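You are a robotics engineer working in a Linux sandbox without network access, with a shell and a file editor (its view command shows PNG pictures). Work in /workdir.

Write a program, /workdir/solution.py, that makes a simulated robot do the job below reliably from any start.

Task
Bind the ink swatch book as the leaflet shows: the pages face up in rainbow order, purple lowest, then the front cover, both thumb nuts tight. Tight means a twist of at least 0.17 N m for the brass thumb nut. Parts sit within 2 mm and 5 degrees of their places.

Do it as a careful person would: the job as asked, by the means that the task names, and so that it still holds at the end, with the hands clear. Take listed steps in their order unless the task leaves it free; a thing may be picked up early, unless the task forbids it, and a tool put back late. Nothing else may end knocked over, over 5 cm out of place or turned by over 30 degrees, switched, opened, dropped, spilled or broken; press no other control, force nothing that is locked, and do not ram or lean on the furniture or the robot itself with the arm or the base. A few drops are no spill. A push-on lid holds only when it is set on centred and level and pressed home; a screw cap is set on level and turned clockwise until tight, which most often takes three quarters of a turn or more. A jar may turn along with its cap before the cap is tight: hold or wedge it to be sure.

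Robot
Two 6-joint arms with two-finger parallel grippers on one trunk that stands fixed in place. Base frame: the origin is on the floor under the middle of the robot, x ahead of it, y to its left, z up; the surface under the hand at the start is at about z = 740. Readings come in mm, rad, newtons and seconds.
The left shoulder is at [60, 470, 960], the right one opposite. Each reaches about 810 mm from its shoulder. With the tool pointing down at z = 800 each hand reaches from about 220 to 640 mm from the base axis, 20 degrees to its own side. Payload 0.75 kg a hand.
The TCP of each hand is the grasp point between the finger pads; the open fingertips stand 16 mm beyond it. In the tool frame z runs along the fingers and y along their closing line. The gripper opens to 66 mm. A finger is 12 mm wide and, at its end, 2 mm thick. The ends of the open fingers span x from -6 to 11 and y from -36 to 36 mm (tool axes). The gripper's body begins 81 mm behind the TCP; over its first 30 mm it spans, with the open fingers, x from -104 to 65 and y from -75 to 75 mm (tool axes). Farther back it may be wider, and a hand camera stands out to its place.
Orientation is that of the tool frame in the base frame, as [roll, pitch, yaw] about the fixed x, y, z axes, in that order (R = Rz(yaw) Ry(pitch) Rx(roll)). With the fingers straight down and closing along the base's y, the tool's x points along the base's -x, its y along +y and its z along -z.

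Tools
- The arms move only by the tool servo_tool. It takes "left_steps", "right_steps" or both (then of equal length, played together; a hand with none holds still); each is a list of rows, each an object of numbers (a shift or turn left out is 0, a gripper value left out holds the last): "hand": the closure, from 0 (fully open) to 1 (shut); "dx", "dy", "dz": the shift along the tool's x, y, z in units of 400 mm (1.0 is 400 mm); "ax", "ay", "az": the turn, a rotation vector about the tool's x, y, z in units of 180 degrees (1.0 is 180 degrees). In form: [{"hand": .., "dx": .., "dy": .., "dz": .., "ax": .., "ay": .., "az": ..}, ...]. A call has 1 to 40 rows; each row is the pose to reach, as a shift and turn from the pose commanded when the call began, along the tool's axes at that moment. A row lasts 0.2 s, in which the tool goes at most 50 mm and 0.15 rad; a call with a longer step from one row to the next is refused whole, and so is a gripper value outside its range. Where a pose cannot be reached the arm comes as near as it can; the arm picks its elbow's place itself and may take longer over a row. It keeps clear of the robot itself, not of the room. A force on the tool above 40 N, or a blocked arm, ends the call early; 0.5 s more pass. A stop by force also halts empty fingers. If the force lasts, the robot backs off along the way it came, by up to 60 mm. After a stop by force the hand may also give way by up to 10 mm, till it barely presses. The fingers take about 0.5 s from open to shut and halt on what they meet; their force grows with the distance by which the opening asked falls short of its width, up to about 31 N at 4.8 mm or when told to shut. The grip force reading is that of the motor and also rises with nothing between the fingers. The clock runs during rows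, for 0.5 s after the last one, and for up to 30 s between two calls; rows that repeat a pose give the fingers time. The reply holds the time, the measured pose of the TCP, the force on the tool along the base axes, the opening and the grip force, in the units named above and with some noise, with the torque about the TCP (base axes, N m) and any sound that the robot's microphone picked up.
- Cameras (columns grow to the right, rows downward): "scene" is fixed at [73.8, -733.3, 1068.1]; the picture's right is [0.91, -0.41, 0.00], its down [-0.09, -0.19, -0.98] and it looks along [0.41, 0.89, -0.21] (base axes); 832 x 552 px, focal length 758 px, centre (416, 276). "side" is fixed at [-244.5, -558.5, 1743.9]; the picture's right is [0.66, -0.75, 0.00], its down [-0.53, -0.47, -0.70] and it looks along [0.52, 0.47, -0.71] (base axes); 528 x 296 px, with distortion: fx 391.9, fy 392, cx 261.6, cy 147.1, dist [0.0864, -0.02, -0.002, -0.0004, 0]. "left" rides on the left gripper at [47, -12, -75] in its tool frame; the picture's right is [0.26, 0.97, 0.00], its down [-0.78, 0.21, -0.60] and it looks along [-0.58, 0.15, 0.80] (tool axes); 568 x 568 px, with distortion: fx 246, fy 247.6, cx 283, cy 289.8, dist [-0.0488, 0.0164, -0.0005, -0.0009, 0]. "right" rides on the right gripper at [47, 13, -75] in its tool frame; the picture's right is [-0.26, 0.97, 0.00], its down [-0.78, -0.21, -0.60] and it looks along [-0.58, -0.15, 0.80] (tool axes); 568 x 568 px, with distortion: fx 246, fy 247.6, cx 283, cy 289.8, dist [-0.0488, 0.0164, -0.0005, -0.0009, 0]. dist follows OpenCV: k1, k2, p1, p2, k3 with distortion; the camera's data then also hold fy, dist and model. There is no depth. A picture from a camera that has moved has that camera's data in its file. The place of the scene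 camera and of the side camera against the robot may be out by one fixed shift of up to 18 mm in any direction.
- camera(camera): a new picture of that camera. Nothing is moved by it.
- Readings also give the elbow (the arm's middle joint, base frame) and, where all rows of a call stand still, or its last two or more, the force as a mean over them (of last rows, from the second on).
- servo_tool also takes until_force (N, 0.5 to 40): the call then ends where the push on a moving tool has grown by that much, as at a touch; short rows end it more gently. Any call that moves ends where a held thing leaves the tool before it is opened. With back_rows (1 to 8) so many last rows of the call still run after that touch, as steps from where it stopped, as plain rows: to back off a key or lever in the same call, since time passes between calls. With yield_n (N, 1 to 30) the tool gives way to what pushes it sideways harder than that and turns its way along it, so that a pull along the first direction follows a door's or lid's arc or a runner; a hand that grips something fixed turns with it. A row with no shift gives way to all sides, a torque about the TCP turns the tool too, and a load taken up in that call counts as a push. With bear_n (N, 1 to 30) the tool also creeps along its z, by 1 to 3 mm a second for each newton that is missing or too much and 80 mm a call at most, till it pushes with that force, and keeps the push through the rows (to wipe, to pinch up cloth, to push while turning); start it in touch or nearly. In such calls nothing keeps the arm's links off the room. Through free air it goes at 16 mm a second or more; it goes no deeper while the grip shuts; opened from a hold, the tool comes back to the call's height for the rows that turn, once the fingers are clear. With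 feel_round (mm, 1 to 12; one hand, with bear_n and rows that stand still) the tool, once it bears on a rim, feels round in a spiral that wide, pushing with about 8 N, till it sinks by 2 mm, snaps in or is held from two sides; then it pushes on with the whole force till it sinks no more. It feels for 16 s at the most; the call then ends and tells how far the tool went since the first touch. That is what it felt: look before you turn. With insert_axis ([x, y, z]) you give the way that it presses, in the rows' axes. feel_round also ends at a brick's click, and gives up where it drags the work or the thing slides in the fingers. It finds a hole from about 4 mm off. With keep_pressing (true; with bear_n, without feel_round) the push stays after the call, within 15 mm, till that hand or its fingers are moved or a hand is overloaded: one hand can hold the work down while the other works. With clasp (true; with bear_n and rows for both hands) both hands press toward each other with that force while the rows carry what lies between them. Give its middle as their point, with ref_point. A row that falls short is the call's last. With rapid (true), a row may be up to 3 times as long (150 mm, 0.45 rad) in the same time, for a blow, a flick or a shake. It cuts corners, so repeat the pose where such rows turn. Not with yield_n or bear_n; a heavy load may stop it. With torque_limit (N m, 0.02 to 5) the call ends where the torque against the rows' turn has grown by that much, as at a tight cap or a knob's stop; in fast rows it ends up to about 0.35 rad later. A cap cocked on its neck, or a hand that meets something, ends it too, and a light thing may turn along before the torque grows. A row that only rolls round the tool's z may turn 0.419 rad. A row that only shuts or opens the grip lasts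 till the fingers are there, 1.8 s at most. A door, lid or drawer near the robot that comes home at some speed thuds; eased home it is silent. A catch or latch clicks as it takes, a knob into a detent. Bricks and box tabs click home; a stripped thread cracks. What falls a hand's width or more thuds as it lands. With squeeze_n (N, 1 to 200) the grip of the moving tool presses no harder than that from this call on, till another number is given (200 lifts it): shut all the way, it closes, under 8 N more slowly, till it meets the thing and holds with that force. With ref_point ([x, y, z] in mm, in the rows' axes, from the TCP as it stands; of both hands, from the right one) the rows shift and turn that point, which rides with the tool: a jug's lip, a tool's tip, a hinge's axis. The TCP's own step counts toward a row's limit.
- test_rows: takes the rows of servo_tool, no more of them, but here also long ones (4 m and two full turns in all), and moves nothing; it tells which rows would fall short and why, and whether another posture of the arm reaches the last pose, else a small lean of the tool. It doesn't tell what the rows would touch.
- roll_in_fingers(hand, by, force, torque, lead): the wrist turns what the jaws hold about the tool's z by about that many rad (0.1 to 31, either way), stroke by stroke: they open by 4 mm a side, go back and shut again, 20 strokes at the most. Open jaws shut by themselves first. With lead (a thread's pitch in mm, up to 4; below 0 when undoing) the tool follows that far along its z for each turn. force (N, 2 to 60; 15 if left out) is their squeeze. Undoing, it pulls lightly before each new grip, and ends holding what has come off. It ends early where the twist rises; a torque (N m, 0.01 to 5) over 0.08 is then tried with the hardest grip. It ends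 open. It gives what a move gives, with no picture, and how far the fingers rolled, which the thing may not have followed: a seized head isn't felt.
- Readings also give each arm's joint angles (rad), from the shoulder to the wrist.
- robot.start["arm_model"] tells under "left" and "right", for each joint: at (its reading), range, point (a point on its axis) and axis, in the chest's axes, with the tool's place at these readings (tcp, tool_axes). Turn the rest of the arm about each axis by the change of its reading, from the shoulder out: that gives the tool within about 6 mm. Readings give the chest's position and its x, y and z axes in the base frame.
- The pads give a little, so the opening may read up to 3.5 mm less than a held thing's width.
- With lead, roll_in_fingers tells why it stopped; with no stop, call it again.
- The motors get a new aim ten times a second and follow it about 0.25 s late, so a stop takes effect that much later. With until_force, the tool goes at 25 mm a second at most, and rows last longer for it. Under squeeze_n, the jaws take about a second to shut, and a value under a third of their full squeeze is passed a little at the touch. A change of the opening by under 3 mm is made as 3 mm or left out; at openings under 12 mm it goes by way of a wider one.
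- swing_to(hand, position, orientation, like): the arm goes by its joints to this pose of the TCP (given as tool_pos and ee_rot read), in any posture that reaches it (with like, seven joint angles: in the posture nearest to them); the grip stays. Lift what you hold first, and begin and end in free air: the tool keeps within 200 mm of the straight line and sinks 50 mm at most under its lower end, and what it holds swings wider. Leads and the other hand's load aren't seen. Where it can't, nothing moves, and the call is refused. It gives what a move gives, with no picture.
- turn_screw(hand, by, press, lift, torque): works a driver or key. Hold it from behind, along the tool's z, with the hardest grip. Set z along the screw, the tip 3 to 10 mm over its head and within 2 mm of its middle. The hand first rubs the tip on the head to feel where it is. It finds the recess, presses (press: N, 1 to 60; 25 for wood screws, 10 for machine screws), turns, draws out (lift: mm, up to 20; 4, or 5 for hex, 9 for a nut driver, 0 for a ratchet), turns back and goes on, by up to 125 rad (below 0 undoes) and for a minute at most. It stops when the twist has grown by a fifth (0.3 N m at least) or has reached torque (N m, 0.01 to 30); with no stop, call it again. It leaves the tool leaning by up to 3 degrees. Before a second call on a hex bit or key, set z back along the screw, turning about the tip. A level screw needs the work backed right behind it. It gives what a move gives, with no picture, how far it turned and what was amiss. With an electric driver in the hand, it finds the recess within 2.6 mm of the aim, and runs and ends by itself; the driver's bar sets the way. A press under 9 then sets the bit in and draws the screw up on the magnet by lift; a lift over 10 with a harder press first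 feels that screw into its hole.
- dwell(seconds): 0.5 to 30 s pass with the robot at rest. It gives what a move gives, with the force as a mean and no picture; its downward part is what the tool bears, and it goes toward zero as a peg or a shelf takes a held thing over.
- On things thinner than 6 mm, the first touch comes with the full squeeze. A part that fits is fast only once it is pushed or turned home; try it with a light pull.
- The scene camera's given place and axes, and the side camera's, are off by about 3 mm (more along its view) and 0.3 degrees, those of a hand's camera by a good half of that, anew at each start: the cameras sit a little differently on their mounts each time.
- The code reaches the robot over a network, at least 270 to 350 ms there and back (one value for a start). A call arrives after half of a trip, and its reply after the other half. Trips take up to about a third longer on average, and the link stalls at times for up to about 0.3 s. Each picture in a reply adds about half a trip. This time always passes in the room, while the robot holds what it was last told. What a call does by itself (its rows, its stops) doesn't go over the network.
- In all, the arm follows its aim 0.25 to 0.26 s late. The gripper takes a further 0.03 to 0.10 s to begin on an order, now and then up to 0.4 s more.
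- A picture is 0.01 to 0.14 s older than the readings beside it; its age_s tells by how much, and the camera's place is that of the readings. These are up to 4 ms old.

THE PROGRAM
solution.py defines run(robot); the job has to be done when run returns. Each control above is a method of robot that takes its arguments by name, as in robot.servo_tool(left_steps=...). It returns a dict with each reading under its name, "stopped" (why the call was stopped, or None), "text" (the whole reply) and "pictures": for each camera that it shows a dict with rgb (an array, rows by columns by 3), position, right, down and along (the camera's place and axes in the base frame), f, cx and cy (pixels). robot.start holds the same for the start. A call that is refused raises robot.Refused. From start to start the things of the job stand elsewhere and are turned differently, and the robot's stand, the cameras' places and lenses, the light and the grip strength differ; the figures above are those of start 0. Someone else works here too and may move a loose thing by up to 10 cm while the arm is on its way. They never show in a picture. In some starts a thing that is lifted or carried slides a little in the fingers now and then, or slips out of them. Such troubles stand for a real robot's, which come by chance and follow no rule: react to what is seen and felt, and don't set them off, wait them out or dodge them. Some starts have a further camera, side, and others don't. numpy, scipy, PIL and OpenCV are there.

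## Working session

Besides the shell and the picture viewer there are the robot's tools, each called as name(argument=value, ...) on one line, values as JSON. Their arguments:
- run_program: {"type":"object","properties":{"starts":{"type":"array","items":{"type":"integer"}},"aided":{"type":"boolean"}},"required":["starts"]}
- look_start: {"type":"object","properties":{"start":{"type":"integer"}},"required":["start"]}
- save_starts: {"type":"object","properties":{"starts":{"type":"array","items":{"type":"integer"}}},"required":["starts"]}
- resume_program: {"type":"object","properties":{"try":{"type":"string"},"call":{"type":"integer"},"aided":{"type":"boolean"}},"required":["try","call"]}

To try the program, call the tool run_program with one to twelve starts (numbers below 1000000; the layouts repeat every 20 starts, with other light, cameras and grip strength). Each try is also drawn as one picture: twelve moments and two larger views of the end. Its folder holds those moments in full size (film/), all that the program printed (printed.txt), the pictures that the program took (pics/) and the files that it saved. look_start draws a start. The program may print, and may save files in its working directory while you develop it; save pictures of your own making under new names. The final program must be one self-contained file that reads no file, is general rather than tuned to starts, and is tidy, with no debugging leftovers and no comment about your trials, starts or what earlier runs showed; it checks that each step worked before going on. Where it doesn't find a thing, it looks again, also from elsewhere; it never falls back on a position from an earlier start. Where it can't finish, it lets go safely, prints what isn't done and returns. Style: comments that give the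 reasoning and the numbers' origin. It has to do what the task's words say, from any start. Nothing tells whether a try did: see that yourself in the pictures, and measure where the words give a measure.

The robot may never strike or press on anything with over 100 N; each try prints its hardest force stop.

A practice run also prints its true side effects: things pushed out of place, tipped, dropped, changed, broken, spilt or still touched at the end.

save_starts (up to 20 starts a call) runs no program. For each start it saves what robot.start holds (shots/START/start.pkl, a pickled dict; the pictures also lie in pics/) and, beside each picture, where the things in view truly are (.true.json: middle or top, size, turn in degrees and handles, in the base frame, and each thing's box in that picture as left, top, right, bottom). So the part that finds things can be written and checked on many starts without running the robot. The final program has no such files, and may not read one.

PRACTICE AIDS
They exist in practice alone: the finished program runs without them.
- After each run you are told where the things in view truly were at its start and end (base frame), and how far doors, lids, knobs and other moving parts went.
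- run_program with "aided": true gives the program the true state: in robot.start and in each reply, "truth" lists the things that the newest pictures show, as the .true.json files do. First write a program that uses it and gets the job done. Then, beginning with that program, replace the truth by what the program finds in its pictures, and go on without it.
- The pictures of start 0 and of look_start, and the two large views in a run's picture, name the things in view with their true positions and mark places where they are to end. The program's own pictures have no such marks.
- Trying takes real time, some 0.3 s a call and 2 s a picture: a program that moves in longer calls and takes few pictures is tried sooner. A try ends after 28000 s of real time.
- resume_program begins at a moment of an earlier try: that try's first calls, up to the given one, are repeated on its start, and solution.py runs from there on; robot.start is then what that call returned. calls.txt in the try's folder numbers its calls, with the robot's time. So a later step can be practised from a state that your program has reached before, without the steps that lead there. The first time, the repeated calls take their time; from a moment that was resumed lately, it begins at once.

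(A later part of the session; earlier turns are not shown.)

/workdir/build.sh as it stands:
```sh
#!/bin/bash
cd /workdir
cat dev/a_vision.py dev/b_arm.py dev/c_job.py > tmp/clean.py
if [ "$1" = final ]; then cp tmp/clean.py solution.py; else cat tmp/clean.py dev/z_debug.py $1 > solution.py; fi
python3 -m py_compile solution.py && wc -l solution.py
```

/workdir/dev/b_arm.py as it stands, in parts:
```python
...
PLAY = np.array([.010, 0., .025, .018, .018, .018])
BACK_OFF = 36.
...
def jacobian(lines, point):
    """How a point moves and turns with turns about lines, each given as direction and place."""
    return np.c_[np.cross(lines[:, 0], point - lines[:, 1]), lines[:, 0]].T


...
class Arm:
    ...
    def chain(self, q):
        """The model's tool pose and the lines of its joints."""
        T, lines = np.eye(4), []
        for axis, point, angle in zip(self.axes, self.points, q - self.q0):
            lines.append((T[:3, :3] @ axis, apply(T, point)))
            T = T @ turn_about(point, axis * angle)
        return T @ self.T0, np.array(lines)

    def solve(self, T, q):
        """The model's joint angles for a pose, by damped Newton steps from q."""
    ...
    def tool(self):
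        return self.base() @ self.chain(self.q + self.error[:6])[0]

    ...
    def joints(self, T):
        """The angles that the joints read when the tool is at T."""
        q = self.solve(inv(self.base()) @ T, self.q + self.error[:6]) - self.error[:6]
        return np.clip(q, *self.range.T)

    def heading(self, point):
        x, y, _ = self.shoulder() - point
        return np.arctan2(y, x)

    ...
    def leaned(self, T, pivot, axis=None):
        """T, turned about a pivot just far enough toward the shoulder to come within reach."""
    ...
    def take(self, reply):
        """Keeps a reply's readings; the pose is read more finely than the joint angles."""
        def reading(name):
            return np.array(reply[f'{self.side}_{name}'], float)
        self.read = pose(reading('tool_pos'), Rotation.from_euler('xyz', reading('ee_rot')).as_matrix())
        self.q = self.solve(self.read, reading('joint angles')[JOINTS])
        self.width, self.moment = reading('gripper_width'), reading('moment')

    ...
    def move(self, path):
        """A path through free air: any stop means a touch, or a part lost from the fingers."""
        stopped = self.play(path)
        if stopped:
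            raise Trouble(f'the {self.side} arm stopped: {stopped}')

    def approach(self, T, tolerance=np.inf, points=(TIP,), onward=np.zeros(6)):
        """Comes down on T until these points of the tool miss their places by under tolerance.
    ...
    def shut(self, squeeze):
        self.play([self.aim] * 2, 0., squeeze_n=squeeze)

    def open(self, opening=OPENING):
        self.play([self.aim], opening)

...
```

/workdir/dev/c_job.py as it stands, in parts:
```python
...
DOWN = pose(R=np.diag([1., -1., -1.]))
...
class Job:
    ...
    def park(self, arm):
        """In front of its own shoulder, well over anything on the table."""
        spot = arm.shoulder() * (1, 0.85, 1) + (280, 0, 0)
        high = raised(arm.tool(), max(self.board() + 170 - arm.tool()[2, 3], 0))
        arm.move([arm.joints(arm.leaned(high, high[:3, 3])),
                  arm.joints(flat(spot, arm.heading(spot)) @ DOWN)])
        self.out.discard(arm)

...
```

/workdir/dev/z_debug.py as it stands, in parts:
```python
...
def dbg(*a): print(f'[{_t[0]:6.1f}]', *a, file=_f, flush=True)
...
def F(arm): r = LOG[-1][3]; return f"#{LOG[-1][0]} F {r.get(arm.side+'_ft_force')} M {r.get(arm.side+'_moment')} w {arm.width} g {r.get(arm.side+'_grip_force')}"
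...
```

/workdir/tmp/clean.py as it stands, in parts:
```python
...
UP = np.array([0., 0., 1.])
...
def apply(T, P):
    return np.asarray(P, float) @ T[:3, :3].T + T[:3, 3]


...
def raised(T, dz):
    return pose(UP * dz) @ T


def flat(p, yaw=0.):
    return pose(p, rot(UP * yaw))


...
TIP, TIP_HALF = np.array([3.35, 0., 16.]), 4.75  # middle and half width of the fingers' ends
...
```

```bash
cd /workdir && cat > dev/x2.py <<'E'
def _run(robot):
    job = Job(robot); arm = job.arms[0]
    job.park(job.arms[1]); job.out = {arm}
    def st(tag, q0): dbg(tag, 'dq', (arm.q - q0) * 1e3, 'tip', apply(arm.tool(), TIP) - apply(arm.chain(q0 + arm.error[:6])[0], TIP) - arm.error[6:9], 'aim-q', (arm.aim - arm.q) * 1e3, F(arm))
    def dw(q0, secs):
        for s in secs:
            arm.take(robot.dwell(seconds=s)); st(f'  dwell {s}', q0)
    for spot in ((434, 175, 880), (510, 85, 860)):
        T = flat(spot, arm.heading(np.array(spot))) @ DOWN
        T = arm.leaned(T, T[:3, 3])
        arm.move([arm.joints(raised(T, 40))]); arm.approach(T, 0.7)
        q0 = arm.q.copy(); dbg('q', q0); dw(q0, (.5, .5, 1, 2, 4, 8))
        for rel in (0.010, 0.02):
            arm.approach(T); q0 = arm.q.copy()
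            q = arm.joints(T); tool, lines = arm.chain(q)
            back = np.linalg.solve(jacobian(lines, tool[:3, 3]), np.r_[BACK_OFF * UP, 0, 0, 0])
            kick = PLAY * np.sign(back + 0.003)
            r = 0.35 * kick; r[1] = -rel
            arm.move([arm.aim + r]); st(f'relax {rel}', q0); dw(q0, (1, 2, 4))
            base = arm.aim.copy()
            for k in range(3):
                arm.shut(12); st('  shut', q0)
                arm.move([base + np.eye(6)[5] * 0.7]); st('  roll', q0)
                arm.open(40); st('  open', q0)
                arm.move([base - np.eye(6)[5] * 0.7]); st('  back', q0)
        # joint by joint: slow ramps out and back to see the dead band
        arm.approach(T); arm.take(robot.dwell(seconds=3)); q0 = arm.q.copy(); base = arm.aim.copy()
        for j in (0, 3, 4):
            for d in (.02, .03, .026, .022, .018, .014, .010, .005, 0, -.01, -.02, 0):
                arm.move([base + np.eye(6)[j] * d]); dbg(f'joint {j} cmd {d*1e3:.0f} q {(arm.q - q0)[j]*1e3:.1f}', F(arm))
E
./build.sh dev/x2.py
```

```text
1248 solution.py
```

run_program(starts=[1])

```text
start 1: the program ran to its end; ended at 317 s after 166 calls; force stops 0; side effects: none; picture: runs/010_start1/film.png
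truly, at the start (base frame, mm): purple swatch page middle [416.0, -55.0, 761.0], turned -90.0 degrees; blue swatch page middle [504.0, 325.0, 761.0], turned -90.0 degrees; green swatch page middle [328.0, -55.0, 761.0], turned -90.0 degrees; yellow swatch page middle [328.0, 325.0, 761.0], turned -90.0 degrees; orange swatch page middle [504.0, -55.0, 761.0], turned -90.0 degrees; red swatch page middle [416.0, 325.0, 761.0], turned -90.0 degrees; front cover middle [512.0, 135.0, 761.0], turned -90.0 degrees; brass thumb nut middle [332.0, 175.0, 757.0], turned -90.0 degrees; brass thumb nut middle [332.0, 95.0, 757.0], turned -90.0 degrees; back cover with posts middle [420.0, 135.0, 780.0], turned -90.0 degrees; leaf-stamped t-shirt middle [448.0, -306.0, 770.0], its own corners (two of the hem, then the upper outer ends) [[467.0, -258.0, 742.0], [462.0, -323.0, 741.0], [465.0, -390.0, 741.0], [409.0, -244.0, 741.0]], the middle of its top edge [437.0, -359.0, 767.0], 21% lying open; swatch book board middle [420.0, 135.0, 753.0], turned -90.0 degrees; leaflet middle [676.0, 138.0, 873.0], turned -92.0 degrees
truly, at the end (base frame, mm): purple swatch page middle [416.0, -55.0, 761.0], turned -90.0 degrees; blue swatch page middle [504.0, 325.0, 761.0], turned -90.0 degrees; green swatch page middle [328.0, -55.0, 761.0], turned -90.0 degrees; yellow swatch page middle [328.0, 325.0, 761.0], turned -90.0 degrees; orange swatch page middle [504.0, -55.0, 761.0], turned -90.0 degrees; red swatch page middle [416.0, 325.0, 761.0], turned -90.0 degrees; front cover middle [512.0, 135.0, 761.0], turned -90.0 degrees; brass thumb nut middle [332.0, 175.0, 757.0], turned -90.0 degrees; brass thumb nut middle [332.0, 95.0, 757.0], turned -90.0 degrees; back cover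 with posts middle [420.0, 135.0, 780.0], turned -90.0 degrees; swatch book board middle [420.0, 135.0, 753.0], turned -90.0 degrees; leaflet middle [676.0, 138.0, 873.0], turned -92.0 degrees; leaf-stamped t-shirt middle [448.0, -306.0, 770.0], its own corners (two of the hem, then the upper outer ends) [[467.0, -258.0, 742.0], [462.0, -323.0, 741.0], [465.0, -390.0, 741.0], [409.0, -244.0, 741.0]], the middle of its top edge [437.0, -359.0, 767.0], 21% lying open; folded yellow t-shirt middle [400.0, -615.0, 771.0], turned -89.0 degrees; folded yellow t-shirt middle [410.0, -610.0, 750.0], turned -91.0 degrees
```

```bash
cd /workdir; cut -c1-230 runs/010_start1/dbg.txt
```

```text
[   0.0]     saw green(0.93,[-0.   0.   0.1]) purple(0.94,[ 0. -0. -0.]) blue(0.96,[-0.1 -0.1  0.2]) cover(0.95,[-0.1 -0.   0.2]) red(0.94,[-0.2 -0.1  0.5]) yellow(0.96,[-0.1 -0.1  0.4]) | marks 6
[   0.0]     saw green(0.97,[ 0.2  0.  -0.1]) purple(0.95,[ 0.1 -0.1  0.3]) orange(1.00,[-0.  0.  0.]) | marks 7
[  12.2]   approach left [434. 175. 880.] x 2 miss [-0.17  0.35 -0.42 -0.16 -0.04  0.24] lag [-2.69  8.41  9.12 -0.59 -4.67 -4.71] #4 F [0.1, -0.9, 1.2] M [0.04, 0.05, 0.0] w 66.0 g 0.1
[  12.2] q [ 0.64  0.51  1.45  0.09  1.2  -0.01]
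[  13.5]   dwell 0.5 dq [-0.23  0.48  0.64  0.05 -0.18  0.74] tip [ 0.07  0.43 -0.39] aim-q [-2.12  8.53  6.99 -1.24 -2.92 -6.16] #5 F [-0.3, 0.4, 1.5] M [0.12, 0.07, -0.02] w 66.0 g 0.1
[  14.8]   dwell 0.5 dq [-0.19  1.45  0.42  0.07 -0.93  0.71] tip [ 0.16  0.32 -0.79] aim-q [-2.16  7.56  7.21 -1.26 -2.17 -6.13] #6 F [-0.6, -1.4, 1.0] M [0.08, 0.05, -0.02] w 66.0 g 0.1
[  16.7]   dwell 1 dq [-0.32  2.4   0.64  0.15 -0.24  2.62] tip [-0.06  0.55 -1.29] aim-q [-2.03  6.62  6.99 -1.34 -2.85 -8.04] #7 F [1.0, 0.5, 1.0] M [0.03, 0.04, 0.01] w 66.0 g 0.0
[  19.5]   dwell 2 dq [-1.04  2.13  3.63  0.22 -2.9   1.66] tip [-0.16  1.05 -1.99] aim-q [-1.31  6.89  4.   -1.41 -0.2  -7.08] #8 F [0.2, 0.6, 0.6] M [0.04, 0.05, -0.02] w 66.0 g 0.0
[  24.3]   dwell 4 dq [-0.73  3.4   4.75  0.29 -3.31  1.91] tip [-0.58  1.18 -2.9 ] aim-q [-1.62  5.62  2.88 -1.48  0.21 -7.33] #9 F [0.6, 0.8, 0.6] M [0.0, 0.04, 0.02] w 66.0 g 0.1
[  33.2]   dwell 8 dq [-1.23  4.99  6.01  0.32 -5.04  0.25] tip [-0.6   1.49 -4.  ] aim-q [-1.12  4.02  1.62 -1.51  1.94 -5.67] #10 F [-0.4, 0.9, 0.5] M [0.04, 0.01, 0.03] w 66.0 g 0.0
[  36.4]   approach left [434. 175. 880.] x 1 miss [ 0.15  0.17  0.06 -0.03  0.11 -0.07] lag [-1.56  7.71 10.55 -2.24 -6.55 -1.77] #11 F [0.2, -0.3, 1.9] M [0.07, 0.07, 0.01] w 66.0 g 0.2
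[  37.5] relax 0.01 dq [-0.2  -0.59  1.88 -3.14 -3.31  0.65] tip [ 0.74  0.7  -0.24] aim-q [ 2.14 -1.7  -0.08 -5.4   3.06  3.88] #12 F [0.8, -0.1, 0.7] M [0.07, 0.1, 0.0] w 66.0 g 0.1
[  39.3]   dwell 1 dq [ 0.22  0.81 -0.16 -3.15 -2.71  1.13] tip [ 0.94  0.29 -0.34] aim-q [ 1.71 -3.1   1.96 -5.4   2.45  3.41] #13 F [0.5, 0.6, 0.3] M [0.01, 0.05, 0.0] w 66.0 g 0.0
[  42.1]   dwell 2 dq [ 0.52  1.01  0.23 -3.12 -3.31  1.37] tip [ 0.84  0.18 -0.54] aim-q [ 1.42 -3.3   1.57 -5.42  3.05  3.17] #14 F [0.4, 0.0, 0.3] M [0.04, 0.09, -0.02] w 66.0 g 0.0
[  47.0]   dwell 4 dq [ 0.94  0.95  1.05 -3.08 -4.1   1.71] tip [ 0.64  0.08 -0.74] aim-q [ 1.   -3.24  0.75 -5.46  3.85  2.82] #15 F [0.6, 0.3, 0.7] M [0.0, 0.05, 0.01] w 66.0 g 0.1
[  52.0]   shut went [-0.06  0.42  0.51  0.23  0.1   0.08] #16 F [-1.8, 0.4, 0.0] M [0.0, 0.04, -0.02] w 0.0 g 0.0
[  52.0]   shut dq [ 1.18  1.78 -2.21 -5.31  2.18  4.23] tip [ 0.55  0.56 -0.21] aim-q [ 0.75 -4.07  4.01 -3.23 -2.44  0.31] #16 F [-1.8, 0.4, 0.0] M [0.0, 0.04, -0.02] w 0.0 g 0.0
[  53.2]   roll dq [  1.38   2.65  -3.97  -2.98   1.46 691.08] tip [-0.01 -2.43 -0.15] aim-q [ 0.55 -4.94  5.77 -5.56 -1.71 13.45] #17 F [-0.6, -0.1, 1.0] M [0.02, 0.01, 0.02] w 0.0 g 0.0
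[  54.4]   open went [-0.11 -0.28  0.07 -0.03  0.09  0.46] #18 F [-1.2, 1.1, -0.6] M [-0.02, -0.1, 0.0] w 40.0 g 0.0
[  54.4]   open dq [  1.38   3.44  -5.59  -1.41   3.23 698.65] tip [-0.14 -2.75 -0.07] aim-q [ 0.56 -5.74  7.39 -7.13 -3.48  5.88] #18 F [-1.2, 1.1, -0.6] M [-0.02, -0.1, 0.0] w 40.0 g 0.0
[  56.2]   back dq [   1.63    2.78   -4.39   -7.04    1.82 -687.66] tip [ 3.12  1.43 -0.08] aim-q [ 0.31 -5.07  6.19 -1.5  -2.07 -7.81] #19 F [-0.6, 1.4, -0.4] M [-0.04, -0.07, 0.03] w 40.0 g 0.0
[  59.6]   shut went [-0.31 -0.37  0.06 -0.02  0.17 -0.16] #20 F [-0.9, 0.7, 0.5] M [0.03, -0.07, 0.02] w 0.0 g 18.7
[  59.6]   shut dq [   1.73    4.04   -6.75   -4.73    5.07 -691.26] tip [ 2.77  1.06 -0.02] aim-q [ 0.2  -6.33  8.56 -3.81 -5.32 -4.2 ] #20 F [-0.9, 0.7, 0.5] M [0.03, -0.07, 0.02] w 0.0 g 18.7
[  61.2]   roll dq [  1.73   3.14  -4.98  -6.02   1.71 691.46] tip [ 0.45 -2.22 -0.11] aim-q [ 0.2  -5.44  6.78 -2.53 -1.96 13.07] #21 F [0.5, -1.0, 0.3] M [0.0, 0.0, -0.02] w 0.0 g 19.6
[  62.9]   open went [-0.31  0.02 -0.13 -0.04  0.09  0.63] #22 F [0.8, -0.5, 0.3] M [0.01, -0.01, -0.03] w 40.0 g 0.1
[  62.9]   open dq [  1.44   2.99  -4.25  -4.32   1.91 701.58] tip [ 0.11 -2.25 -0.23] aim-q [ 0.5  -5.28  6.05 -4.22 -2.16  2.96] #22 F [0.8, -0.5, 0.3] M [0.01, -0.01, -0.03] w 40.0 g 0.1
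[  64.5]   back dq [   0.94    3.14   -4.93   -5.9     3.58 -681.68] tip [ 2.96  1.65 -0.1 ] aim-q [  1.    -5.43   6.73  -2.64  -3.84 -13.79] #23 F [0.1, -0.6, -0.3] M [0.0, 0.01, 0.0] w 40.0 g 0.1
[  67.9]   shut went [-0.11 -0.29  0.07 -0.07  0.07 -0.8 ] #24 F [-0.1, 0.1, -0.6] M [-0.01, -0.05, 0.0] w 0.0 g 11.2
[  67.9]   shut dq [   0.89    3.43   -5.69   -4.19    4.22 -696.39] tip [ 2.88  1.36 -0.03] aim-q [ 1.04 -5.72  7.49 -4.36 -4.47  0.93] #24 F [-0.1, 0.1, -0.6] M [-0.01, -0.05, 0.0] w 0.0 g 11.2
[  69.5]   roll dq [  1.9    3.71  -5.98  -6.8    2.61 693.93] tip [ 0.56 -2.22 -0.1 ] aim-q [ 0.03 -6.    7.78 -1.75 -2.86 10.6 ] #25 F [0.1, -0.1, 0.0] M [0.0, -0.07, -0.01] w 0.0 g 10.4
[  70.8]   open went [-0.12 -0.08 -0.24 -0.08  0.1   0.4 ] #26 F [0.4, -1.0, 0.4] M [0.0, -0.04, -0.03] w 40.0 g 0.1
[  70.8]   open dq [  1.26   4.17  -5.92  -4.41   2.56 699.46] tip [ 0.41 -2.34 -0.33] aim-q [ 0.68 -6.46  7.72 -4.14 -2.81  5.07] #26 F [0.4, -1.0, 0.4] M [0.0, -0.04, -0.03] w 40.0 g 0.1
[  72.4]   back dq [   1.51    3.68   -4.76   -5.27    2.29 -684.44] tip [ 2.86  1.23 -0.41] aim-q [  0.42  -5.98   6.56  -3.27  -2.54 -11.02] #27 F [1.6, 0.3, 0.1] M [0.07, 0.03, -0.02] w 40.0 g 0.0
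[  76.7]   approach left [434. 175. 880.] x 1 miss [-0.23  0.05  0.49  0.05  0.03 -0.01] lag [-1.94  8.43 11.09 -1.82 -8.75 -2.08] #28 F [0.6, -0.3, 0.6] M [0.07, 0.05, 0.01] w 40.0 g 0.0
[  77.7] relax 0.02 dq [-0.13  0.04  0.9  -3.14  0.89  3.05] tip [ 0.22  1.06 -0.24] aim-q [  1.7  -11.61   1.45  -4.98  -3.34   1.17] #29 F [-1.4, 0.7, -0.8] M [-0.05, -0.03, 0.0] w 40.0 g 0.0
[  79.6]   dwell 1 dq [ 0.08  0.41 -0.47 -3.16  1.86  3.34] tip [ 0.32  0.86 -0.04] aim-q [  1.48 -11.99   2.81  -4.95  -4.31   0.88] #30 F [-0.2, 0.2, -0.6] M [0.05, 0.06, 0.0] w 40.0 g 0.0
[  82.4]   dwell 2 dq [ 0.31 -0.49  0.32 -3.14 -0.04  3.42] tip [0.43 0.62 0.16] aim-q [  1.26 -11.08   2.02  -4.98  -2.41   0.8 ] #31 F [0.9, 0.1, 0.7] M [0.06, 0.06, 0.0] w 40.0 g 0.3
[  87.2]   dwell 4 dq [ 0.2  -0.06 -0.82 -3.14 -1.31  3.22] tip [0.94 0.29 0.26] aim-q [  1.36 -11.52   3.17  -4.97  -1.13   1.  ] #32 F [0.5, -0.6, 0.4] M [0.02, 0.01, 0.02] w 40.0 g 0.1
[  90.7]   shut went [ 0.31  0.07  0.24  0.02 -0.16 -0.12] #33 F [-0.1, -1.4, -0.1] M [0.04, 0.07, 0.0] w 0.0 g 18.7
[  90.7]   shut dq [ 0.53 -0.94 -0.17 -5.31 -2.98  2.19] tip [1.3  0.37 0.5 ] aim-q [  1.03 -10.63   2.51  -2.8    0.53   2.03] #33 F [-0.1, -1.4, -0.1] M [0.04, 0.07, 0.0] w 0.0 g 18.7
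[  91.9]   roll dq [  0.47   0.48  -2.96  -5.89   0.01 692.08] tip [ 0.77 -1.75  0.59] aim-q [  1.09 -12.05   5.3   -2.23  -2.45  12.14] #34 F [-0.5, 0.8, -0.4] M [-0.08, -0.06, 0.0] w 0.0 g 18.4
[  93.1]   open went [-0.74 -0.66  0.03 -0.22  0.14  0.64] #35 F [0.1, -0.3, -0.1] M [-0.03, 0.01, -0.03] w 40.0 g 0.1
[  93.1]   open dq [  0.65  -0.35  -1.66  -1.05  -0.85 701.6 ] tip [-0.   -2.51  0.63] aim-q [  0.92 -11.22   4.01  -7.06  -1.6    2.61] #35 F [0.1, -0.3, -0.1] M [-0.03, 0.01, -0.03] w 40.0 g 0.1
[  94.8]   back dq [   0.12   -1.29   -1.94   -3.56    1.92 -688.42] tip [2.78 1.72 1.17] aim-q [  1.45 -10.28   4.29  -4.55  -4.36  -7.36] #36 F [-1.6, 0.0, -0.8] M [-0.03, -0.1, -0.01] w 40.0 g 0.1
[  98.4]   shut went [ 0.19 -0.32  0.22 -0.06 -0.12 -0.41] #37 F [0.6, -0.3, 0.2] M [0.02, 0.07, 0.03] w 0.0 g 0.1
[  98.4]   shut dq [   0.57   -1.95   -1.6    -4.01   -0.11 -694.91] tip [3.02 1.38 1.39] aim-q [ 0.99 -9.62  3.94 -4.11 -2.34 -0.87] #37 F [0.6, -0.3, 0.2] M [0.02, 0.07, 0.03] w 0.0 g 0.1
[ 100.0]   roll dq [  0.94  -1.73  -2.63  -4.01   4.39 689.15] tip [-0.26 -1.69  1.56] aim-q [ 0.62 -9.84  4.97 -4.11 -6.84 15.06] #38 F [-2.0, 1.9, 0.0] M [-0.05, -0.06, -0.01] w 0.0 g 0.3
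[ 101.2]   open went [ 0.95 -0.86  0.04 -0.27 -0.32  0.67] #39 F [1.6, -1.7, 0.5] M [0.05, 0.06, -0.02] w 40.0 g 0.1
[ 101.2]   open dq [  1.02  -2.32  -1.73  -3.72  -3.19 700.86] tip [ 0.78 -2.67  1.58] aim-q [ 0.55 -9.25  4.07 -4.39  0.74  3.36] #39 F [1.6, -1.7, 0.5] M [0.05, 0.06, -0.02] w 40.0 g 0.1
[ 102.9]   back dq [   1.02   -1.92   -2.37   -3.86    0.16 -688.48] tip [3.   1.07 1.59] aim-q [ 0.54 -9.65  4.72 -4.26 -2.61 -7.3 ] #40 F [1.2, -0.8, 0.0] M [0.06, 0.07, 0.0] w 40.0 g 0.1
[ 106.3]   shut went [ 0.58 -0.64  0.33 -0.11 -0.19 -0.41] #41 F [1.3, -1.0, 1.2] M [0.07, 0.1, 0.02] w 0.0 g 19.4
[ 106.3]   shut dq [   1.54   -2.01   -3.38   -4.42   -2.49 -694.88] tip [3.66 0.4  1.91] aim-q [ 0.03 -9.56  5.72 -3.7   0.05 -0.9 ] #41 F [1.3, -1.0, 1.2] M [0.07, 0.1, 0.02] w 0.0 g 19.4
[ 108.0]   roll dq [  2.2   -2.85  -1.59  -4.75  -1.61 693.46] tip [ 0.29 -2.71  1.79] aim-q [-0.64 -8.73  3.93 -3.37 -0.84 10.75] #42 F [1.8, -1.2, 0.3] M [0.05, 0.07, -0.02] w 0.0 g 19.5
[ 109.2]   open went [ 0.43  0.47  0.05  0.14 -0.13  0.39] #43 F [-1.4, -0.3, -0.1] M [-0.06, -0.01, 0.03] w 40.0 g 0.2
[ 109.2]   open dq [  2.3   -2.87  -1.72  -8.42  -1.6  701.76] tip [ 0.75 -2.22  1.83] aim-q [-0.73 -8.71  4.07  0.3  -0.85  2.45] #43 F [-1.4, -0.3, -0.1] M [-0.06, -0.01, 0.03] w 40.0 g 0.2
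[ 110.9]   back dq [   2.13   -2.99   -1.66   -3.55   -2.7  -693.66] tip [3.04 0.31 1.89] aim-q [-0.56 -8.58  4.01 -4.57  0.25 -2.12] #44 F [2.1, -0.8, -0.1] M [0.02, 0.07, -0.02] w 40.0 g 0.0
[ 115.2]   approach left [434. 175. 880.] x 1 miss [ 0.63 -0.38 -0.4  -0.14 -0.11  0.08] lag [-1.45  7.56 11.13 -2.61 -4.79 -2.63] #45 F [-0.3, 0.2, 1.9] M [0.02, 0.05, 0.0] w 40.0 g 0.0
[ 120.1] joint 0 cmd 20 q 14.4 #47 F [-0.6, -0.3, 1.2] M [0.03, 0.0, -0.01] w 40.0 g 0.0
[ 121.2] joint 0 cmd 30 q 26.9 #48 F [1.1, -0.2, 1.1] M [0.02, 0.05, 0.02] w 40.0 g 0.1
[ 122.2] joint 0 cmd 26 q 27.9 #49 F [0.2, -0.5, 0.8] M [-0.01, 0.07, -0.02] w 40.0 g 0.0
[ 123.2] joint 0 cmd 22 q 24.2 #50 F [0.0, -0.3, 1.6] M [0.04, 0.08, 0.0] w 40.0 g 0.1
[ 124.3] joint 0 cmd 18 q 20.3 #51 F [0.0, 0.8, 1.0] M [0.02, 0.06, -0.01] w 40.0 g 0.0
[ 125.3] joint 0 cmd 14 q 17.1 #52 F [-0.1, 0.2, 0.3] M [-0.02, 0.02, 0.01] w 40.0 g 0.1
[ 126.3] joint 0 cmd 10 q 13.6 #53 F [-1.1, 0.2, 0.6] M [-0.02, 0.02, 0.02] w 40.0 g 0.2
[ 127.3] joint 0 cmd 5 q 8.6 #54 F [0.8, 0.2, 0.7] M [-0.05, 0.0, 0.0] w 40.0 g 0.1
[ 128.6] joint 0 cmd 0 q 0.2 #55 F [-0.2, 0.1, 0.7] M [0.04, 0.04, -0.01] w 40.0 g 0.1
[ 129.6] joint 0 cmd -10 q -6.7 #56 F [-1.4, 0.0, 0.4] M [-0.04, -0.02, -0.01] w 40.0 g 0.1
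[ 130.6] joint 0 cmd -20 q -16.7 #57 F [-1.7, 1.2, -0.4] M [-0.05, -0.02, 0.02] w 40.0 g 0.2
[ 131.7] joint 0 cmd 0 q -2.4 #58 F [1.7, -0.9, -0.2] M [0.01, 0.06, -0.01] w 40.0 g 0.0
[ 132.7] joint 3 cmd 20 q 19.7 #59 F [2.1, -1.4, 0.3] M [0.04, 0.07, 0.0] w 40.0 g 0.1
[ 133.7] joint 3 cmd 30 q 28.3 #60 F [-0.4, 0.5, 0.5] M [0.03, -0.05, -0.03] w 40.0 g 0.0
[ 134.8] joint 3 cmd 26 q 28.4 #61 F [-0.6, -0.4, 0.5] M [0.03, -0.01, 0.0] w 40.0 g 0.0
[ 135.8] joint 3 cmd 22 q 28.3 #62 F [0.0, 0.8, 0.7] M [0.01, -0.04, 0.01] w 40.0 g 0.1
[ 136.8] joint 3 cmd 18 q 20.8 #63 F [0.5, -0.2, 0.2] M [0.03, 0.04, 0.02] w 40.0 g 0.0
[ 137.9] joint 3 cmd 14 q 18.7 #64 F [-0.3, 1.2, 0.6] M [0.03, 0.06, 0.02] w 40.0 g 0.1
[ 138.9] joint 3 cmd 10 q 18.7 #65 F [-1.1, 0.1, -0.1] M [-0.06, 0.03, -0.02] w 40.0 g 0.0
[ 140.0] joint 3 cmd 5 q 10.0 #66 F [-1.5, 1.9, -0.1] M [-0.06, -0.04, 0.04] w 40.0 g 0.1
[ 141.0] joint 3 cmd 0 q 0.3 #67 F [0.4, 1.2, -0.2] M [-0.07, 0.0, 0.0] w 40.0 g 0.1
[ 142.0] joint 3 cmd -10 q -7.4 #68 F [-2.9, 1.5, -0.4] M [-0.04, -0.04, 0.02] w 40.0 g 0.1
[ 143.1] joint 3 cmd -20 q -17.2 #69 F [-0.7, 0.0, 0.1] M [-0.01, -0.02, 0.03] w 40.0 g 0.1
[ 144.1] joint 3 cmd 0 q 2.4 #70 F [-0.3, -0.4, 0.8] M [0.03, 0.0, -0.03] w 40.0 g 0.0
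[ 145.2] joint 4 cmd 20 q 9.1 #71 F [0.0, -0.2, 0.5] M [-0.06, -0.07, 0.03] w 40.0 g 0.0
[ 146.2] joint 4 cmd 30 q 19.8 #72 F [-1.6, 0.8, 0.2] M [-0.07, -0.06, 0.01] w 40.0 g 0.0
[ 147.2] joint 4 cmd 26 q 24.5 #73 F [-2.0, 1.4, 0.6] M [-0.07, -0.05, 0.03] w 40.0 g 0.1
[ 148.3] joint 4 cmd 22 q 24.5 #74 F [-0.8, 0.8, 0.2] M [0.03, 0.0, 0.01] w 40.0 g 0.1
[ 149.3] joint 4 cmd 18 q 22.6 #75 F [-1.2, 1.1, 0.1] M [0.04, 0.08, -0.02] w 40.0 g 0.0
[ 150.4] joint 4 cmd 14 q 12.0 #76 F [-0.3, 0.2, 0.4] M [0.07, 0.05, -0.01] w 40.0 g 0.0
[ 151.4] joint 4 cmd 10 q 12.3 #77 F [-0.2, 0.5, 0.0] M [0.02, 0.06, -0.03] w 40.0 g 0.0
[ 152.5] joint 4 cmd 5 q 10.0 #78 F [-2.3, 1.0, -0.4] M [0.0, 0.0, 0.02] w 40.0 g 0.0
[ 153.6] joint 4 cmd 0 q -0.5 #79 F [1.2, -0.1, 0.8] M [0.11, 0.08, 0.01] w 40.0 g 0.1
[ 154.6] joint 4 cmd -10 q -13.2 #80 F [1.8, -0.7, 0.2] M [0.05, 0.06, 0.03] w 40.0 g 0.1
[ 155.7] joint 4 cmd -20 q -13.0 #81 F [-1.5, 1.1, 0.3] M [-0.02, 0.02, -0.01] w 40.0 g 0.1
[ 156.7] joint 4 cmd 0 q -11.5 #82 F [0.2, -0.5, -0.2] M [-0.06, -0.08, -0.01] w 40.0 g 0.0
[ 175.2]   approach left [510.  85. 860.] x 5 miss [ 0.28 -0.32  3.58 -0.16 -0.12  0.05] lag [ -1.14 -44.15  39.62  -5.27 -21.14  -5.03] #88 F [-2.2, 0.8, -1.2] M [-0.06, -0.04, 0.04] w 40.0 g 0.1
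[ 175.2] q [ 0.68  1.06  0.49  0.08  1.61 -0.01]
[ 176.6]   dwell 0.5 dq [-0.32  2.81 -6.86  0.01  4.07  0.02] tip [0.52 0.25 0.4 ] aim-q [ -0.75 -45.91  50.4   -5.65 -28.46  -5.45] #89 F [-2.3, 1.8, -1.0] M [-0.04, -0.01, 0.02] w 40.0 g 0.0
[ 177.9]   dwell 0.5 dq [ -0.51   4.05 -10.32   0.03   5.29  -0.07] tip [0.83 0.14 0.7 ] aim-q [ -0.55 -47.16  53.86  -5.67 -29.69  -5.36] #90 F [-1.2, 0.8, -0.9] M [-0.01, -0.01, 0.03] w 40.0 g 0.1
[ 179.7]   dwell 1 dq [-0.61  1.94 -7.85  0.06  2.87  0.64] tip [1.04 0.01 1.2 ] aim-q [ -0.46 -45.05  51.39  -5.71 -27.26  -6.07] #91 F [-1.5, 0.8, -0.5] M [-0.04, 0.0, 0.0] w 40.0 g 0.1
[ 182.5]   dwell 2 dq [ -0.79   5.74 -17.67   0.08   8.89   0.96] tip [ 1.34 -0.11  1.9 ] aim-q [ -0.27 -48.85  61.21  -5.73 -33.28  -6.39] #92 F [-0.7, -0.3, -1.1] M [-0.01, 0.04, 0.04] w 40.0 g 0.1
[ 187.4]   dwell 4 dq [ -1.52   1.92 -13.16   0.09   6.27   0.01] tip [1.66 0.18 2.81] aim-q [  0.45 -45.03  56.7   -5.74 -30.66  -5.44] #93 F [0.1, 1.0, -0.3] M [-0.03, -0.01, 0.01] w 40.0 g 0.1
[ 196.2]   dwell 8 dq [-1.83 -2.89 -6.4   0.14  0.27  0.2 ] tip [2.11 0.03 3.61] aim-q [  0.77 -40.22  49.94  -5.78 -24.66  -5.62] #94 F [-0.6, -1.1, 0.3] M [0.01, 0.01, -0.02] w 40.0 g 0.1
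[ 199.5]   approach left [510.  85. 860.] x 1 miss [ 0.86 -1.05  4.19 -0.27 -0.24 -0.05] lag [ -1.27 -46.23  57.68  -6.04 -30.84  -4.37] #95 F [3.7, -4.0, 1.1] M [0.03, 0.1, -0.01] w 40.0 g 0.1
[ 200.5] relax 0.01 dq [ 0.78 -3.48  7.2   0.03 -3.93  2.46] tip [-0.28  0.06 -0.11] aim-q [  1.44 -52.75  41.73   0.23 -20.61  -0.53] #96 F [-1.1, 0.8, -1.7] M [-0.08, -0.06, 0.01] w 40.0 g 0.1
[ 202.3]   dwell 1 dq [ 1.28 -6.48 10.08  0.06 -5.85  2.8 ] tip [-0.36 -0.26  0.8 ] aim-q [  0.95 -49.75  38.84   0.2  -18.68  -0.87] #97 F [-0.6, 0.0, -1.4] M [-0.05, -0.08, 0.01] w 40.0 g 0.1
[ 205.2]   dwell 2 dq [ 1.77 -7.1   7.28  0.08 -3.49  3.5 ] tip [-0.45 -0.58  2.  ] aim-q [  0.45 -49.13  41.64   0.17 -21.05  -1.56] #98 F [-0.4, -0.1, -0.3] M [-0.09, -0.04, 0.0] w 40.0 g 0.0
[ 210.0]   dwell 4 dq [ 2.1  -9.01  6.02  0.12 -4.17  1.76] tip [-0.11 -1.13  3.51] aim-q [  0.12 -47.22  42.91   0.14 -20.37   0.17] #99 F [0.8, -0.4, -0.9] M [0.0, -0.03, 0.02] w 40.0 g 0.1
[ 213.5]   shut went [-1.4   0.05 -3.43  0.    0.52  0.11] #100 F [-1.1, 1.5, -0.7] M [-0.05, -0.05, 0.02] w 0.0 g 17.1
[ 213.5]   shut dq [ 1.6  -6.9  13.27  6.04 -6.59  3.29] tip [-1.67 -1.09  0.1 ] aim-q [  0.63 -49.33  35.66  -5.78 -17.95  -1.35] #100 F [-1.1, 1.5, -0.7] M [-0.05, -0.05, 0.02] w 0.0 g 17.1
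[ 215.0]   roll dq [  2.5   -8.66  17.71   0.15 -10.07 702.08] tip [-1.97 -2.69 -0.2 ] aim-q [ -0.27 -47.57  31.22   0.11 -14.47  -0.14] #101 F [1.7, -0.2, -1.9] M [-0.04, 0.02, 0.0] w 0.0 g 17.4
[ 216.2]   open went [-0.   -0.1   0.8  -0.   -0.    0.02] #102 F [-1.7, 1.8, -1.2] M [-0.06, -0.05, -0.03] w 40.0 g 0.0
[ 216.2]   open dq [  2.63  -7.74  13.25   0.16  -6.54 702.51] tip [-1.98 -2.79  0.6 ] aim-q [ -0.4  -48.49  35.68   0.1  -18.    -0.57] #102 F [-1.7, 1.8, -1.2] M [-0.06, -0.05, -0.03] w 40.0 g 0.0
[ 217.8]   back dq [   1.97  -12.58   31.29    3.49  -18.27 -686.78] tip [ 0.05  0.69 -1.97] aim-q [  0.25 -43.65  17.63  -3.23  -6.26 -11.28] #103 F [6.0, -5.4, -1.4] M [0.06, 0.06, -0.01] w 40.0 g 0.0
[ 221.1]   shut went [ 0.59 -0.32  2.84 -0.11 -0.24 -0.32] #104 F [-0.2, 0.1, -1.4] M [-0.01, -0.04, 0.0] w 0.0 g 19.6
[ 221.1]   shut dq [   2.13  -14.38   25.4     2.31  -14.97 -692.2 ] tip [0.72 0.34 0.87] aim-q [  0.1  -41.85  23.53  -2.05  -9.57  -5.87] #104 F [-0.2, 0.1, -1.4] M [-0.01, -0.04, 0.0] w 0.0 g 19.6
[ 222.7]   roll dq [  1.75 -16.34  11.06   5.48  -5.83 694.31] tip [-1.45 -4.05  6.36] aim-q [  0.48 -39.89  37.87  -5.22 -18.7    7.62] #105 F [0.9, 0.1, -0.2] M [-0.01, 0.02, 0.0] w 0.0 g 19.6
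[ 223.9]   open went [ 0.31  0.49 -0.16  0.19 -0.03  0.53] #106 F [-2.0, 2.3, -0.7] M [-0.05, -0.07, 0.04] w 40.0 g 0.1
[ 223.9]   open dq [  1.8  -13.41   5.79   2.43  -1.78 703.59] tip [-1.13 -3.53  6.2 ] aim-q [  0.42 -42.82  43.14  -2.17 -22.76  -1.66] #106 F [-2.0, 2.3, -0.7] M [-0.05, -0.07, 0.04] w 40.0 g 0.1
[ 225.6]   back dq [   1.69  -12.04   11.14    2.92   -5.65 -686.75] tip [ 1.31 -0.02  3.77] aim-q [  0.54 -44.19  37.78  -2.66 -18.88 -11.32] #107 F [4.8, -4.5, 0.8] M [0.04, 0.04, -0.01] w 40.0 g 0.0
[ 229.0]   shut went [-1.07  0.63 -3.32  0.24  0.23 -0.56] #108 F [-1.1, 1.4, -1.6] M [-0.06, -0.07, 0.01] w 0.0 g 11.0
[ 229.0]   shut dq [   2.21  -13.89   25.8     2.48  -12.7  -696.02] tip [0.2  0.68 0.46] aim-q [  0.02 -42.34  23.13  -2.23 -11.83  -2.04] #108 F [-1.1, 1.4, -1.6] M [-0.06, -0.07, 0.01] w 0.0 g 11.0
[ 230.8]   roll dq [  2.23 -17.03  21.15   0.82 -11.91 698.97] tip [-1.51 -3.06  3.71] aim-q [ -0.01 -39.2   27.78  -0.57 -12.62   2.96] #109 F [3.2, -2.9, -0.5] M [0.01, 0.06, -0.01] w 0.0 g 11.0
[ 232.0]   open went [-0.3   0.3   2.48  0.03  0.1   0.44] #110 F [-2.8, 1.7, -2.6] M [-0.05, -0.07, -0.01] w 40.0 g 0.0
[ 232.0]   open dq [  1.97 -17.34  13.48   1.4   -2.34 706.51] tip [-1.84 -2.78  6.2 ] aim-q [  0.26 -38.88  35.45  -1.15 -22.19  -4.57] #110 F [-2.8, 1.7, -2.6] M [-0.05, -0.07, -0.01] w 40.0 g 0.0
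[ 233.6]   back dq [   2.07  -19.05   10.62    3.99   -2.52 -685.94] tip [ 1.14 -0.48  8.06] aim-q [  0.15 -37.18  38.31  -3.73 -22.01 -12.12] #111 F [2.0, -2.1, -0.2] M [0.03, 0.01, 0.0] w 40.0 g 0.1
[ 237.9]   approach left [510.  85. 860.] x 1 miss [-0.18  1.11 -2.9   0.18  0.01  0.25] lag [ -0.81 -41.5   38.7   -3.76 -18.82  -8.23] #112 F [4.1, -4.2, 0.2] M [0.08, 0.1, 0.02] w 40.0 g 0.1
[ 239.0] relax 0.02 dq [-0.65 -7.    2.29  5.05 -1.19 -0.64] tip [ 0.21 -0.65  3.43] aim-q [  3.34 -54.51  27.67  -2.5  -11.33  -1.3 ] #113 F [7.9, -5.3, 0.3] M [0.08, 0.01, -0.03] w 40.0 g 0.1
[ 240.8]   dwell 1 dq [-0.05 -8.65  1.87  5.07 -0.17  0.06] tip [ 0.02 -0.97  4.53] aim-q [  2.73 -52.85  28.08  -2.53 -12.35  -1.99] #114 F [5.8, -5.4, -0.9] M [0.05, 0.03, -0.02] w 40.0 g 0.1
[ 243.6]   dwell 2 dq [ 0.43 -8.92  0.39  5.08  1.53  0.68] tip [-0.18 -1.17  5.13] aim-q [  2.26 -52.58  29.57  -2.54 -14.05  -2.62] #115 F [4.9, -3.9, 0.1] M [0.06, 0.05, -0.02] w 40.0 g 0.0
[ 248.4]   dwell 4 dq [  0.71 -14.26   6.18   5.12  -2.93   0.58] tip [-0.04 -1.52  6.53] aim-q [  1.98 -47.24  23.77  -2.57  -9.6   -2.51] #116 F [4.7, -3.9, -0.2] M [0.05, 0.04, -0.01] w 40.0 g 0.1
[ 251.7]   shut went [-0.01 -0.2   3.27 -0.09  0.08  0.06] #117 F [-1.5, 0.0, -1.5] M [-0.06, -0.07, -0.03] w 0.0 g 19.1
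[ 251.7]   shut dq [  0.3  -12.4   -8.37   7.14   9.76   1.33] tip [-0.08 -1.75  9.8 ] aim-q [  2.39 -49.1   38.32  -4.6  -22.28  -3.26] #117 F [-1.5, 0.0, -1.5] M [-0.06, -0.07, -0.03] w 0.0 g 19.1
[ 252.9]   roll dq [  0.14 -13.17  -5.53   7.13   5.21 690.47] tip [-0.45 -4.1   9.43] aim-q [  2.55 -48.33  35.49  -4.59 -17.73   7.59] #118 F [5.6, -4.1, 0.4] M [0.1, 0.06, -0.02] w 0.0 g 19.3
[ 254.2]   open went [-0.1   0.   -0.49  0.03 -0.02  0.33] #119 F [3.8, -2.8, -0.3] M [-0.02, -0.03, 0.02] w 40.0 g 0.1
[ 254.2]   open dq [  0.48 -13.86  -2.56   6.41   3.01 696.58] tip [-0.54 -4.11  8.94] aim-q [  2.2  -47.65  32.51  -3.87 -15.54   1.49] #119 F [3.8, -2.8, -0.3] M [-0.02, -0.03, 0.02] w 40.0 g 0.1
[ 255.8]   back dq [   0.62  -16.07    5.72    4.92   -0.58 -689.49] tip [ 1.83 -0.18  7.74] aim-q [  2.07 -45.43  24.23  -2.38 -11.94 -12.45] #120 F [6.6, -4.5, -0.7] M [0.02, 0.06, -0.04] w 40.0 g 0.1
[ 259.2]   shut went [-0.2  -0.3  -0.28 -0.05 -0.1  -0.71] #121 F [6.7, -5.6, -0.8] M [0.07, 0.09, -0.01] w 0.0 g 11.2
[ 259.2]   shut dq [   1.35  -19.41   13.24    4.55   -6.61 -701.22] tip [ 1.69 -0.49  7.45] aim-q [  1.33 -42.09  16.71  -2.    -5.92  -0.71] #121 F [6.7, -5.6, -0.8] M [0.07, 0.09, -0.01] w 0.0 g 11.2
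[ 260.9]   roll dq [  1.35 -19.1    5.6    4.32  -0.35 690.86] tip [-0.9  -3.86  9.57] aim-q [  1.33 -42.41  24.36  -1.77 -12.17   7.21] #122 F [1.2, -0.7, -2.3] M [-0.04, -0.02, 0.0] w 0.0 g 10.4
[ 262.1]   open went [-0.    0.    0.3  -0.02 -0.01  0.3 ] #123 F [4.0, -3.7, -0.6] M [0.03, 0.06, -0.02] w 40.0 g 0.1
[ 262.1]   open dq [  1.34 -19.95   6.27   4.37  -0.61 696.02] tip [-0.89 -3.89  9.87] aim-q [  1.35 -41.56  23.69  -1.82 -11.91   2.04] #123 F [4.0, -3.7, -0.6] M [0.03, 0.06, -0.02] w 40.0 g 0.1
[ 263.7]   back dq [   1.72  -16.33  -17.75    6.41   15.04 -686.8 ] tip [ 2.36 -1.93 14.94] aim-q [  0.97 -45.17  47.7   -3.86 -27.56 -15.13] #124 F [-3.9, 2.7, -2.1] M [-0.06, -0.04, -0.01] w 40.0 g 0.1
[ 267.1]   shut went [ 0.48 -0.42  2.32 -0.15 -0.17 -0.66] #125 F [-1.1, 1.8, -0.2] M [-0.02, -0.04, 0.01] w 0.0 g 18.7
[ 267.1]   shut dq [   1.62  -16.99  -24.12    6.68   18.11 -698.5 ] tip [ 2.93 -2.38 17.25] aim-q [  1.06 -44.51  54.07  -4.14 -30.63  -3.44] #125 F [-1.1, 1.8, -0.2] M [-0.02, -0.04, 0.01] w 0.0 g 18.7
[ 268.8]   roll dq [  1.66 -22.59  -2.75   7.26   3.63 695.17] tip [-0.47 -5.32 14.15] aim-q [  1.03 -38.91  32.71  -4.72 -16.15   2.89] #126 F [-2.6, 1.1, -0.4] M [-0.02, -0.09, 0.03] w 0.0 g 19.0
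[ 270.1]   open went [ 0.51  0.39  0.26  0.11 -0.18  0.05] #127 F [4.9, -3.7, 0.5] M [0.05, 0.08, -0.02] w 40.0 g 0.0
[ 270.1]   open dq [  1.76 -23.46  -1.92   3.82   2.52 695.98] tip [ 0.09 -4.9  14.4 ] aim-q [  0.93 -38.05  31.87  -1.27 -15.04   2.08] #127 F [4.9, -3.7, 0.5] M [0.05, 0.08, -0.02] w 40.0 g 0.0
[ 271.7]   back dq [   1.54  -19.39  -14.55    4.1    13.08 -688.07] tip [ 2.82 -1.52 15.79] aim-q [  1.15 -42.11  44.5   -1.55 -25.6  -13.86] #128 F [-2.1, 2.6, -0.9] M [-0.1, -0.04, -0.04] w 40.0 g 0.1
[ 275.9]   approach left [510.  85. 860.] x 1 miss [ 0.07 -0.72  3.05 -0.24 -0.04 -0.06] lag [ -0.74 -40.81  47.48  -6.46 -25.07  -7.16] #129 F [4.1, -4.2, 0.4] M [0.08, 0.06, -0.01] w 40.0 g 0.0
[ 280.9] joint 0 cmd 20 q 15.3 #131 F [0.0, -0.3, 0.2] M [-0.03, 0.02, -0.01] w 40.0 g 0.0
[ 281.9] joint 0 cmd 30 q 24.0 #132 F [3.2, -2.8, 0.3] M [0.04, 0.02, -0.01] w 40.0 g 0.0
[ 282.9] joint 0 cmd 26 q 23.9 #133 F [5.0, -4.4, 0.0] M [0.06, 0.09, -0.02] w 40.0 g 0.2
[ 284.0] joint 0 cmd 22 q 21.8 #134 F [-0.8, 0.4, -0.7] M [0.03, -0.01, 0.01] w 40.0 g 0.1
[ 285.0] joint 0 cmd 18 q 21.2 #135 F [3.0, -3.0, -0.1] M [0.03, 0.12, -0.06] w 40.0 g 0.2
[ 286.0] joint 0 cmd 14 q 15.5 #136 F [-1.5, 1.9, -0.9] M [-0.01, -0.04, 0.0] w 40.0 g 0.1
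[ 287.1] joint 0 cmd 10 q 11.3 #137 F [1.2, -2.5, -0.7] M [0.02, 0.02, -0.02] w 40.0 g 0.1
[ 288.1] joint 0 cmd 5 q 6.3 #138 F [5.1, -3.7, 1.2] M [0.08, 0.07, -0.03] w 40.0 g 0.2
[ 289.1] joint 0 cmd 0 q 0.4 #139 F [0.3, -1.1, -0.2] M [0.02, -0.06, 0.03] w 40.0 g 0.1
[ 290.3] joint 0 cmd -10 q -9.5 #140 F [-2.0, 1.6, -0.7] M [-0.04, -0.03, 0.0] w 40.0 g 0.0
[ 291.3] joint 0 cmd -20 q -18.0 #141 F [-2.2, 1.5, 0.0] M [-0.07, -0.07, 0.01] w 40.0 g 0.0
[ 292.4] joint 0 cmd 0 q -3.2 #142 F [0.5, -0.5, -1.2] M [0.03, -0.03, -0.04] w 40.0 g 0.0
[ 293.4] joint 3 cmd 20 q 9.1 #143 F [0.3, -1.1, -0.4] M [-0.01, -0.03, 0.01] w 40.0 g 0.1
[ 294.4] joint 3 cmd 30 q 24.9 #144 F [-2.9, 3.0, -1.8] M [-0.03, -0.07, 0.02] w 40.0 g 0.0
[ 295.5] joint 3 cmd 26 q 26.0 #145 F [-1.7, 1.5, -1.4] M [-0.04, -0.06, -0.02] w 40.0 g 0.1
[ 296.5] joint 3 cmd 22 q 19.0 #146 F [0.9, -0.6, -0.6] M [0.01, 0.06, -0.03] w 40.0 g 0.0
[ 297.5] joint 3 cmd 18 q 17.0 #147 F [0.3, -0.4, 1.0] M [-0.01, 0.03, -0.03] w 40.0 g 0.1
[ 298.5] joint 3 cmd 14 q 11.0 #148 F [4.1, -2.9, 0.0] M [0.03, 0.04, -0.02] w 40.0 g 0.0
[ 299.6] joint 3 cmd 10 q 7.9 #149 F [5.2, -3.4, 0.6] M [0.03, 0.1, 0.01] w 40.0 g 0.1
[ 300.6] joint 3 cmd 5 q 2.9 #150 F [-3.3, 2.3, -1.8] M [-0.04, -0.06, -0.03] w 40.0 g 0.1
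[ 301.6] joint 3 cmd 0 q 2.0 #151 F [-2.1, 1.8, -0.2] M [-0.08, -0.04, 0.0] w 40.0 g 0.1
[ 302.6] joint 3 cmd -10 q -10.1 #152 F [-2.4, 1.7, 0.0] M [-0.01, -0.05, 0.0] w 40.0 g 0.0
[ 303.7] joint 3 cmd -20 q -19.0 #153 F [-3.6, 3.0, -0.5] M [-0.08, -0.05, 0.01] w 40.0 g 0.0
[ 304.7] joint 3 cmd 0 q -11.0 #154 F [-3.3, 2.7, -1.1] M [-0.02, -0.05, 0.04] w 40.0 g 0.0
[ 305.7] joint 4 cmd 20 q 8.0 #155 F [4.2, -3.5, -0.3] M [0.05, 0.04, -0.01] w 40.0 g 0.2
[ 306.8] joint 4 cmd 30 q 16.2 #156 F [-3.2, 2.1, -1.4] M [-0.08, -0.08, -0.01] w 40.0 g 0.1
[ 307.8] joint 4 cmd 26 q 18.2 #157 F [-2.5, 1.8, -1.7] M [-0.1, -0.08, 0.0] w 40.0 g 0.0
[ 308.9] joint 4 cmd 22 q 24.2 #158 F [-4.0, 3.7, -0.3] M [-0.03, -0.09, -0.02] w 40.0 g 0.1
[ 309.9] joint 4 cmd 18 q 25.0 #159 F [-5.1, 3.2, -0.8] M [-0.06, 0.02, 0.0] w 40.0 g 0.1
[ 310.9] joint 4 cmd 14 q 6.2 #160 F [2.8, -3.6, 0.3] M [0.06, 0.08, -0.01] w 40.0 g 0.0
[ 312.0] joint 4 cmd 10 q 16.5 #161 F [-3.9, 2.0, 0.1] M [-0.06, -0.09, -0.03] w 40.0 g 0.1
[ 313.0] joint 4 cmd 5 q -2.4 #162 F [3.9, -4.3, 0.4] M [0.08, 0.08, -0.01] w 40.0 g 0.1
[ 314.0] joint 4 cmd 0 q 1.5 #163 F [-4.7, 3.8, -0.2] M [-0.05, -0.05, 0.0] w 40.0 g 0.1
[ 315.1] joint 4 cmd -10 q -0.5 #164 F [-3.6, 2.8, -0.2] M [0.03, -0.03, 0.0] w 40.0 g 0.1
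[ 316.1] joint 4 cmd -20 q -15.2 #165 F [-3.8, 2.7, -0.8] M [0.02, 0.0, 0.01] w 40.0 g 0.0
[ 317.1] joint 4 cmd 0 q -2.6 #166 F [-4.1, 3.0, -1.2] M [-0.06, -0.03, 0.02] w 40.0 g 0.0
[ 317.1] left [ 1.74 -0.07 -0.03 -4.68 -1.44  0.7 ] [ 0.62 -0.28 -0.22] [ 0.04 -0.03  0.02 -0.01 -0.02 -0.  ]
[ 317.1] right [ 0.33 -0.97  0.51  1.   -1.98 -1.9 ] [-0.62  0.28  0.22] [ 0.06 -0.03  0.07 -0.02 -0.   -0.01]
[ 317.1] rests {'yellow': [336.1, 324.1, 762.9], 'green': [335.9, -55.9, 766.9], 'blue': [512.0, 323.2, 762.9], 'purple': [423.6, -57.3, 768.4], 'cover': [515.9, 133.4, 764.4], 'red': [424.1, 323.6, 762.7], 'orange': [511.9, -59.1
[ 317.1] real 300.0348358154297 calls 166
```

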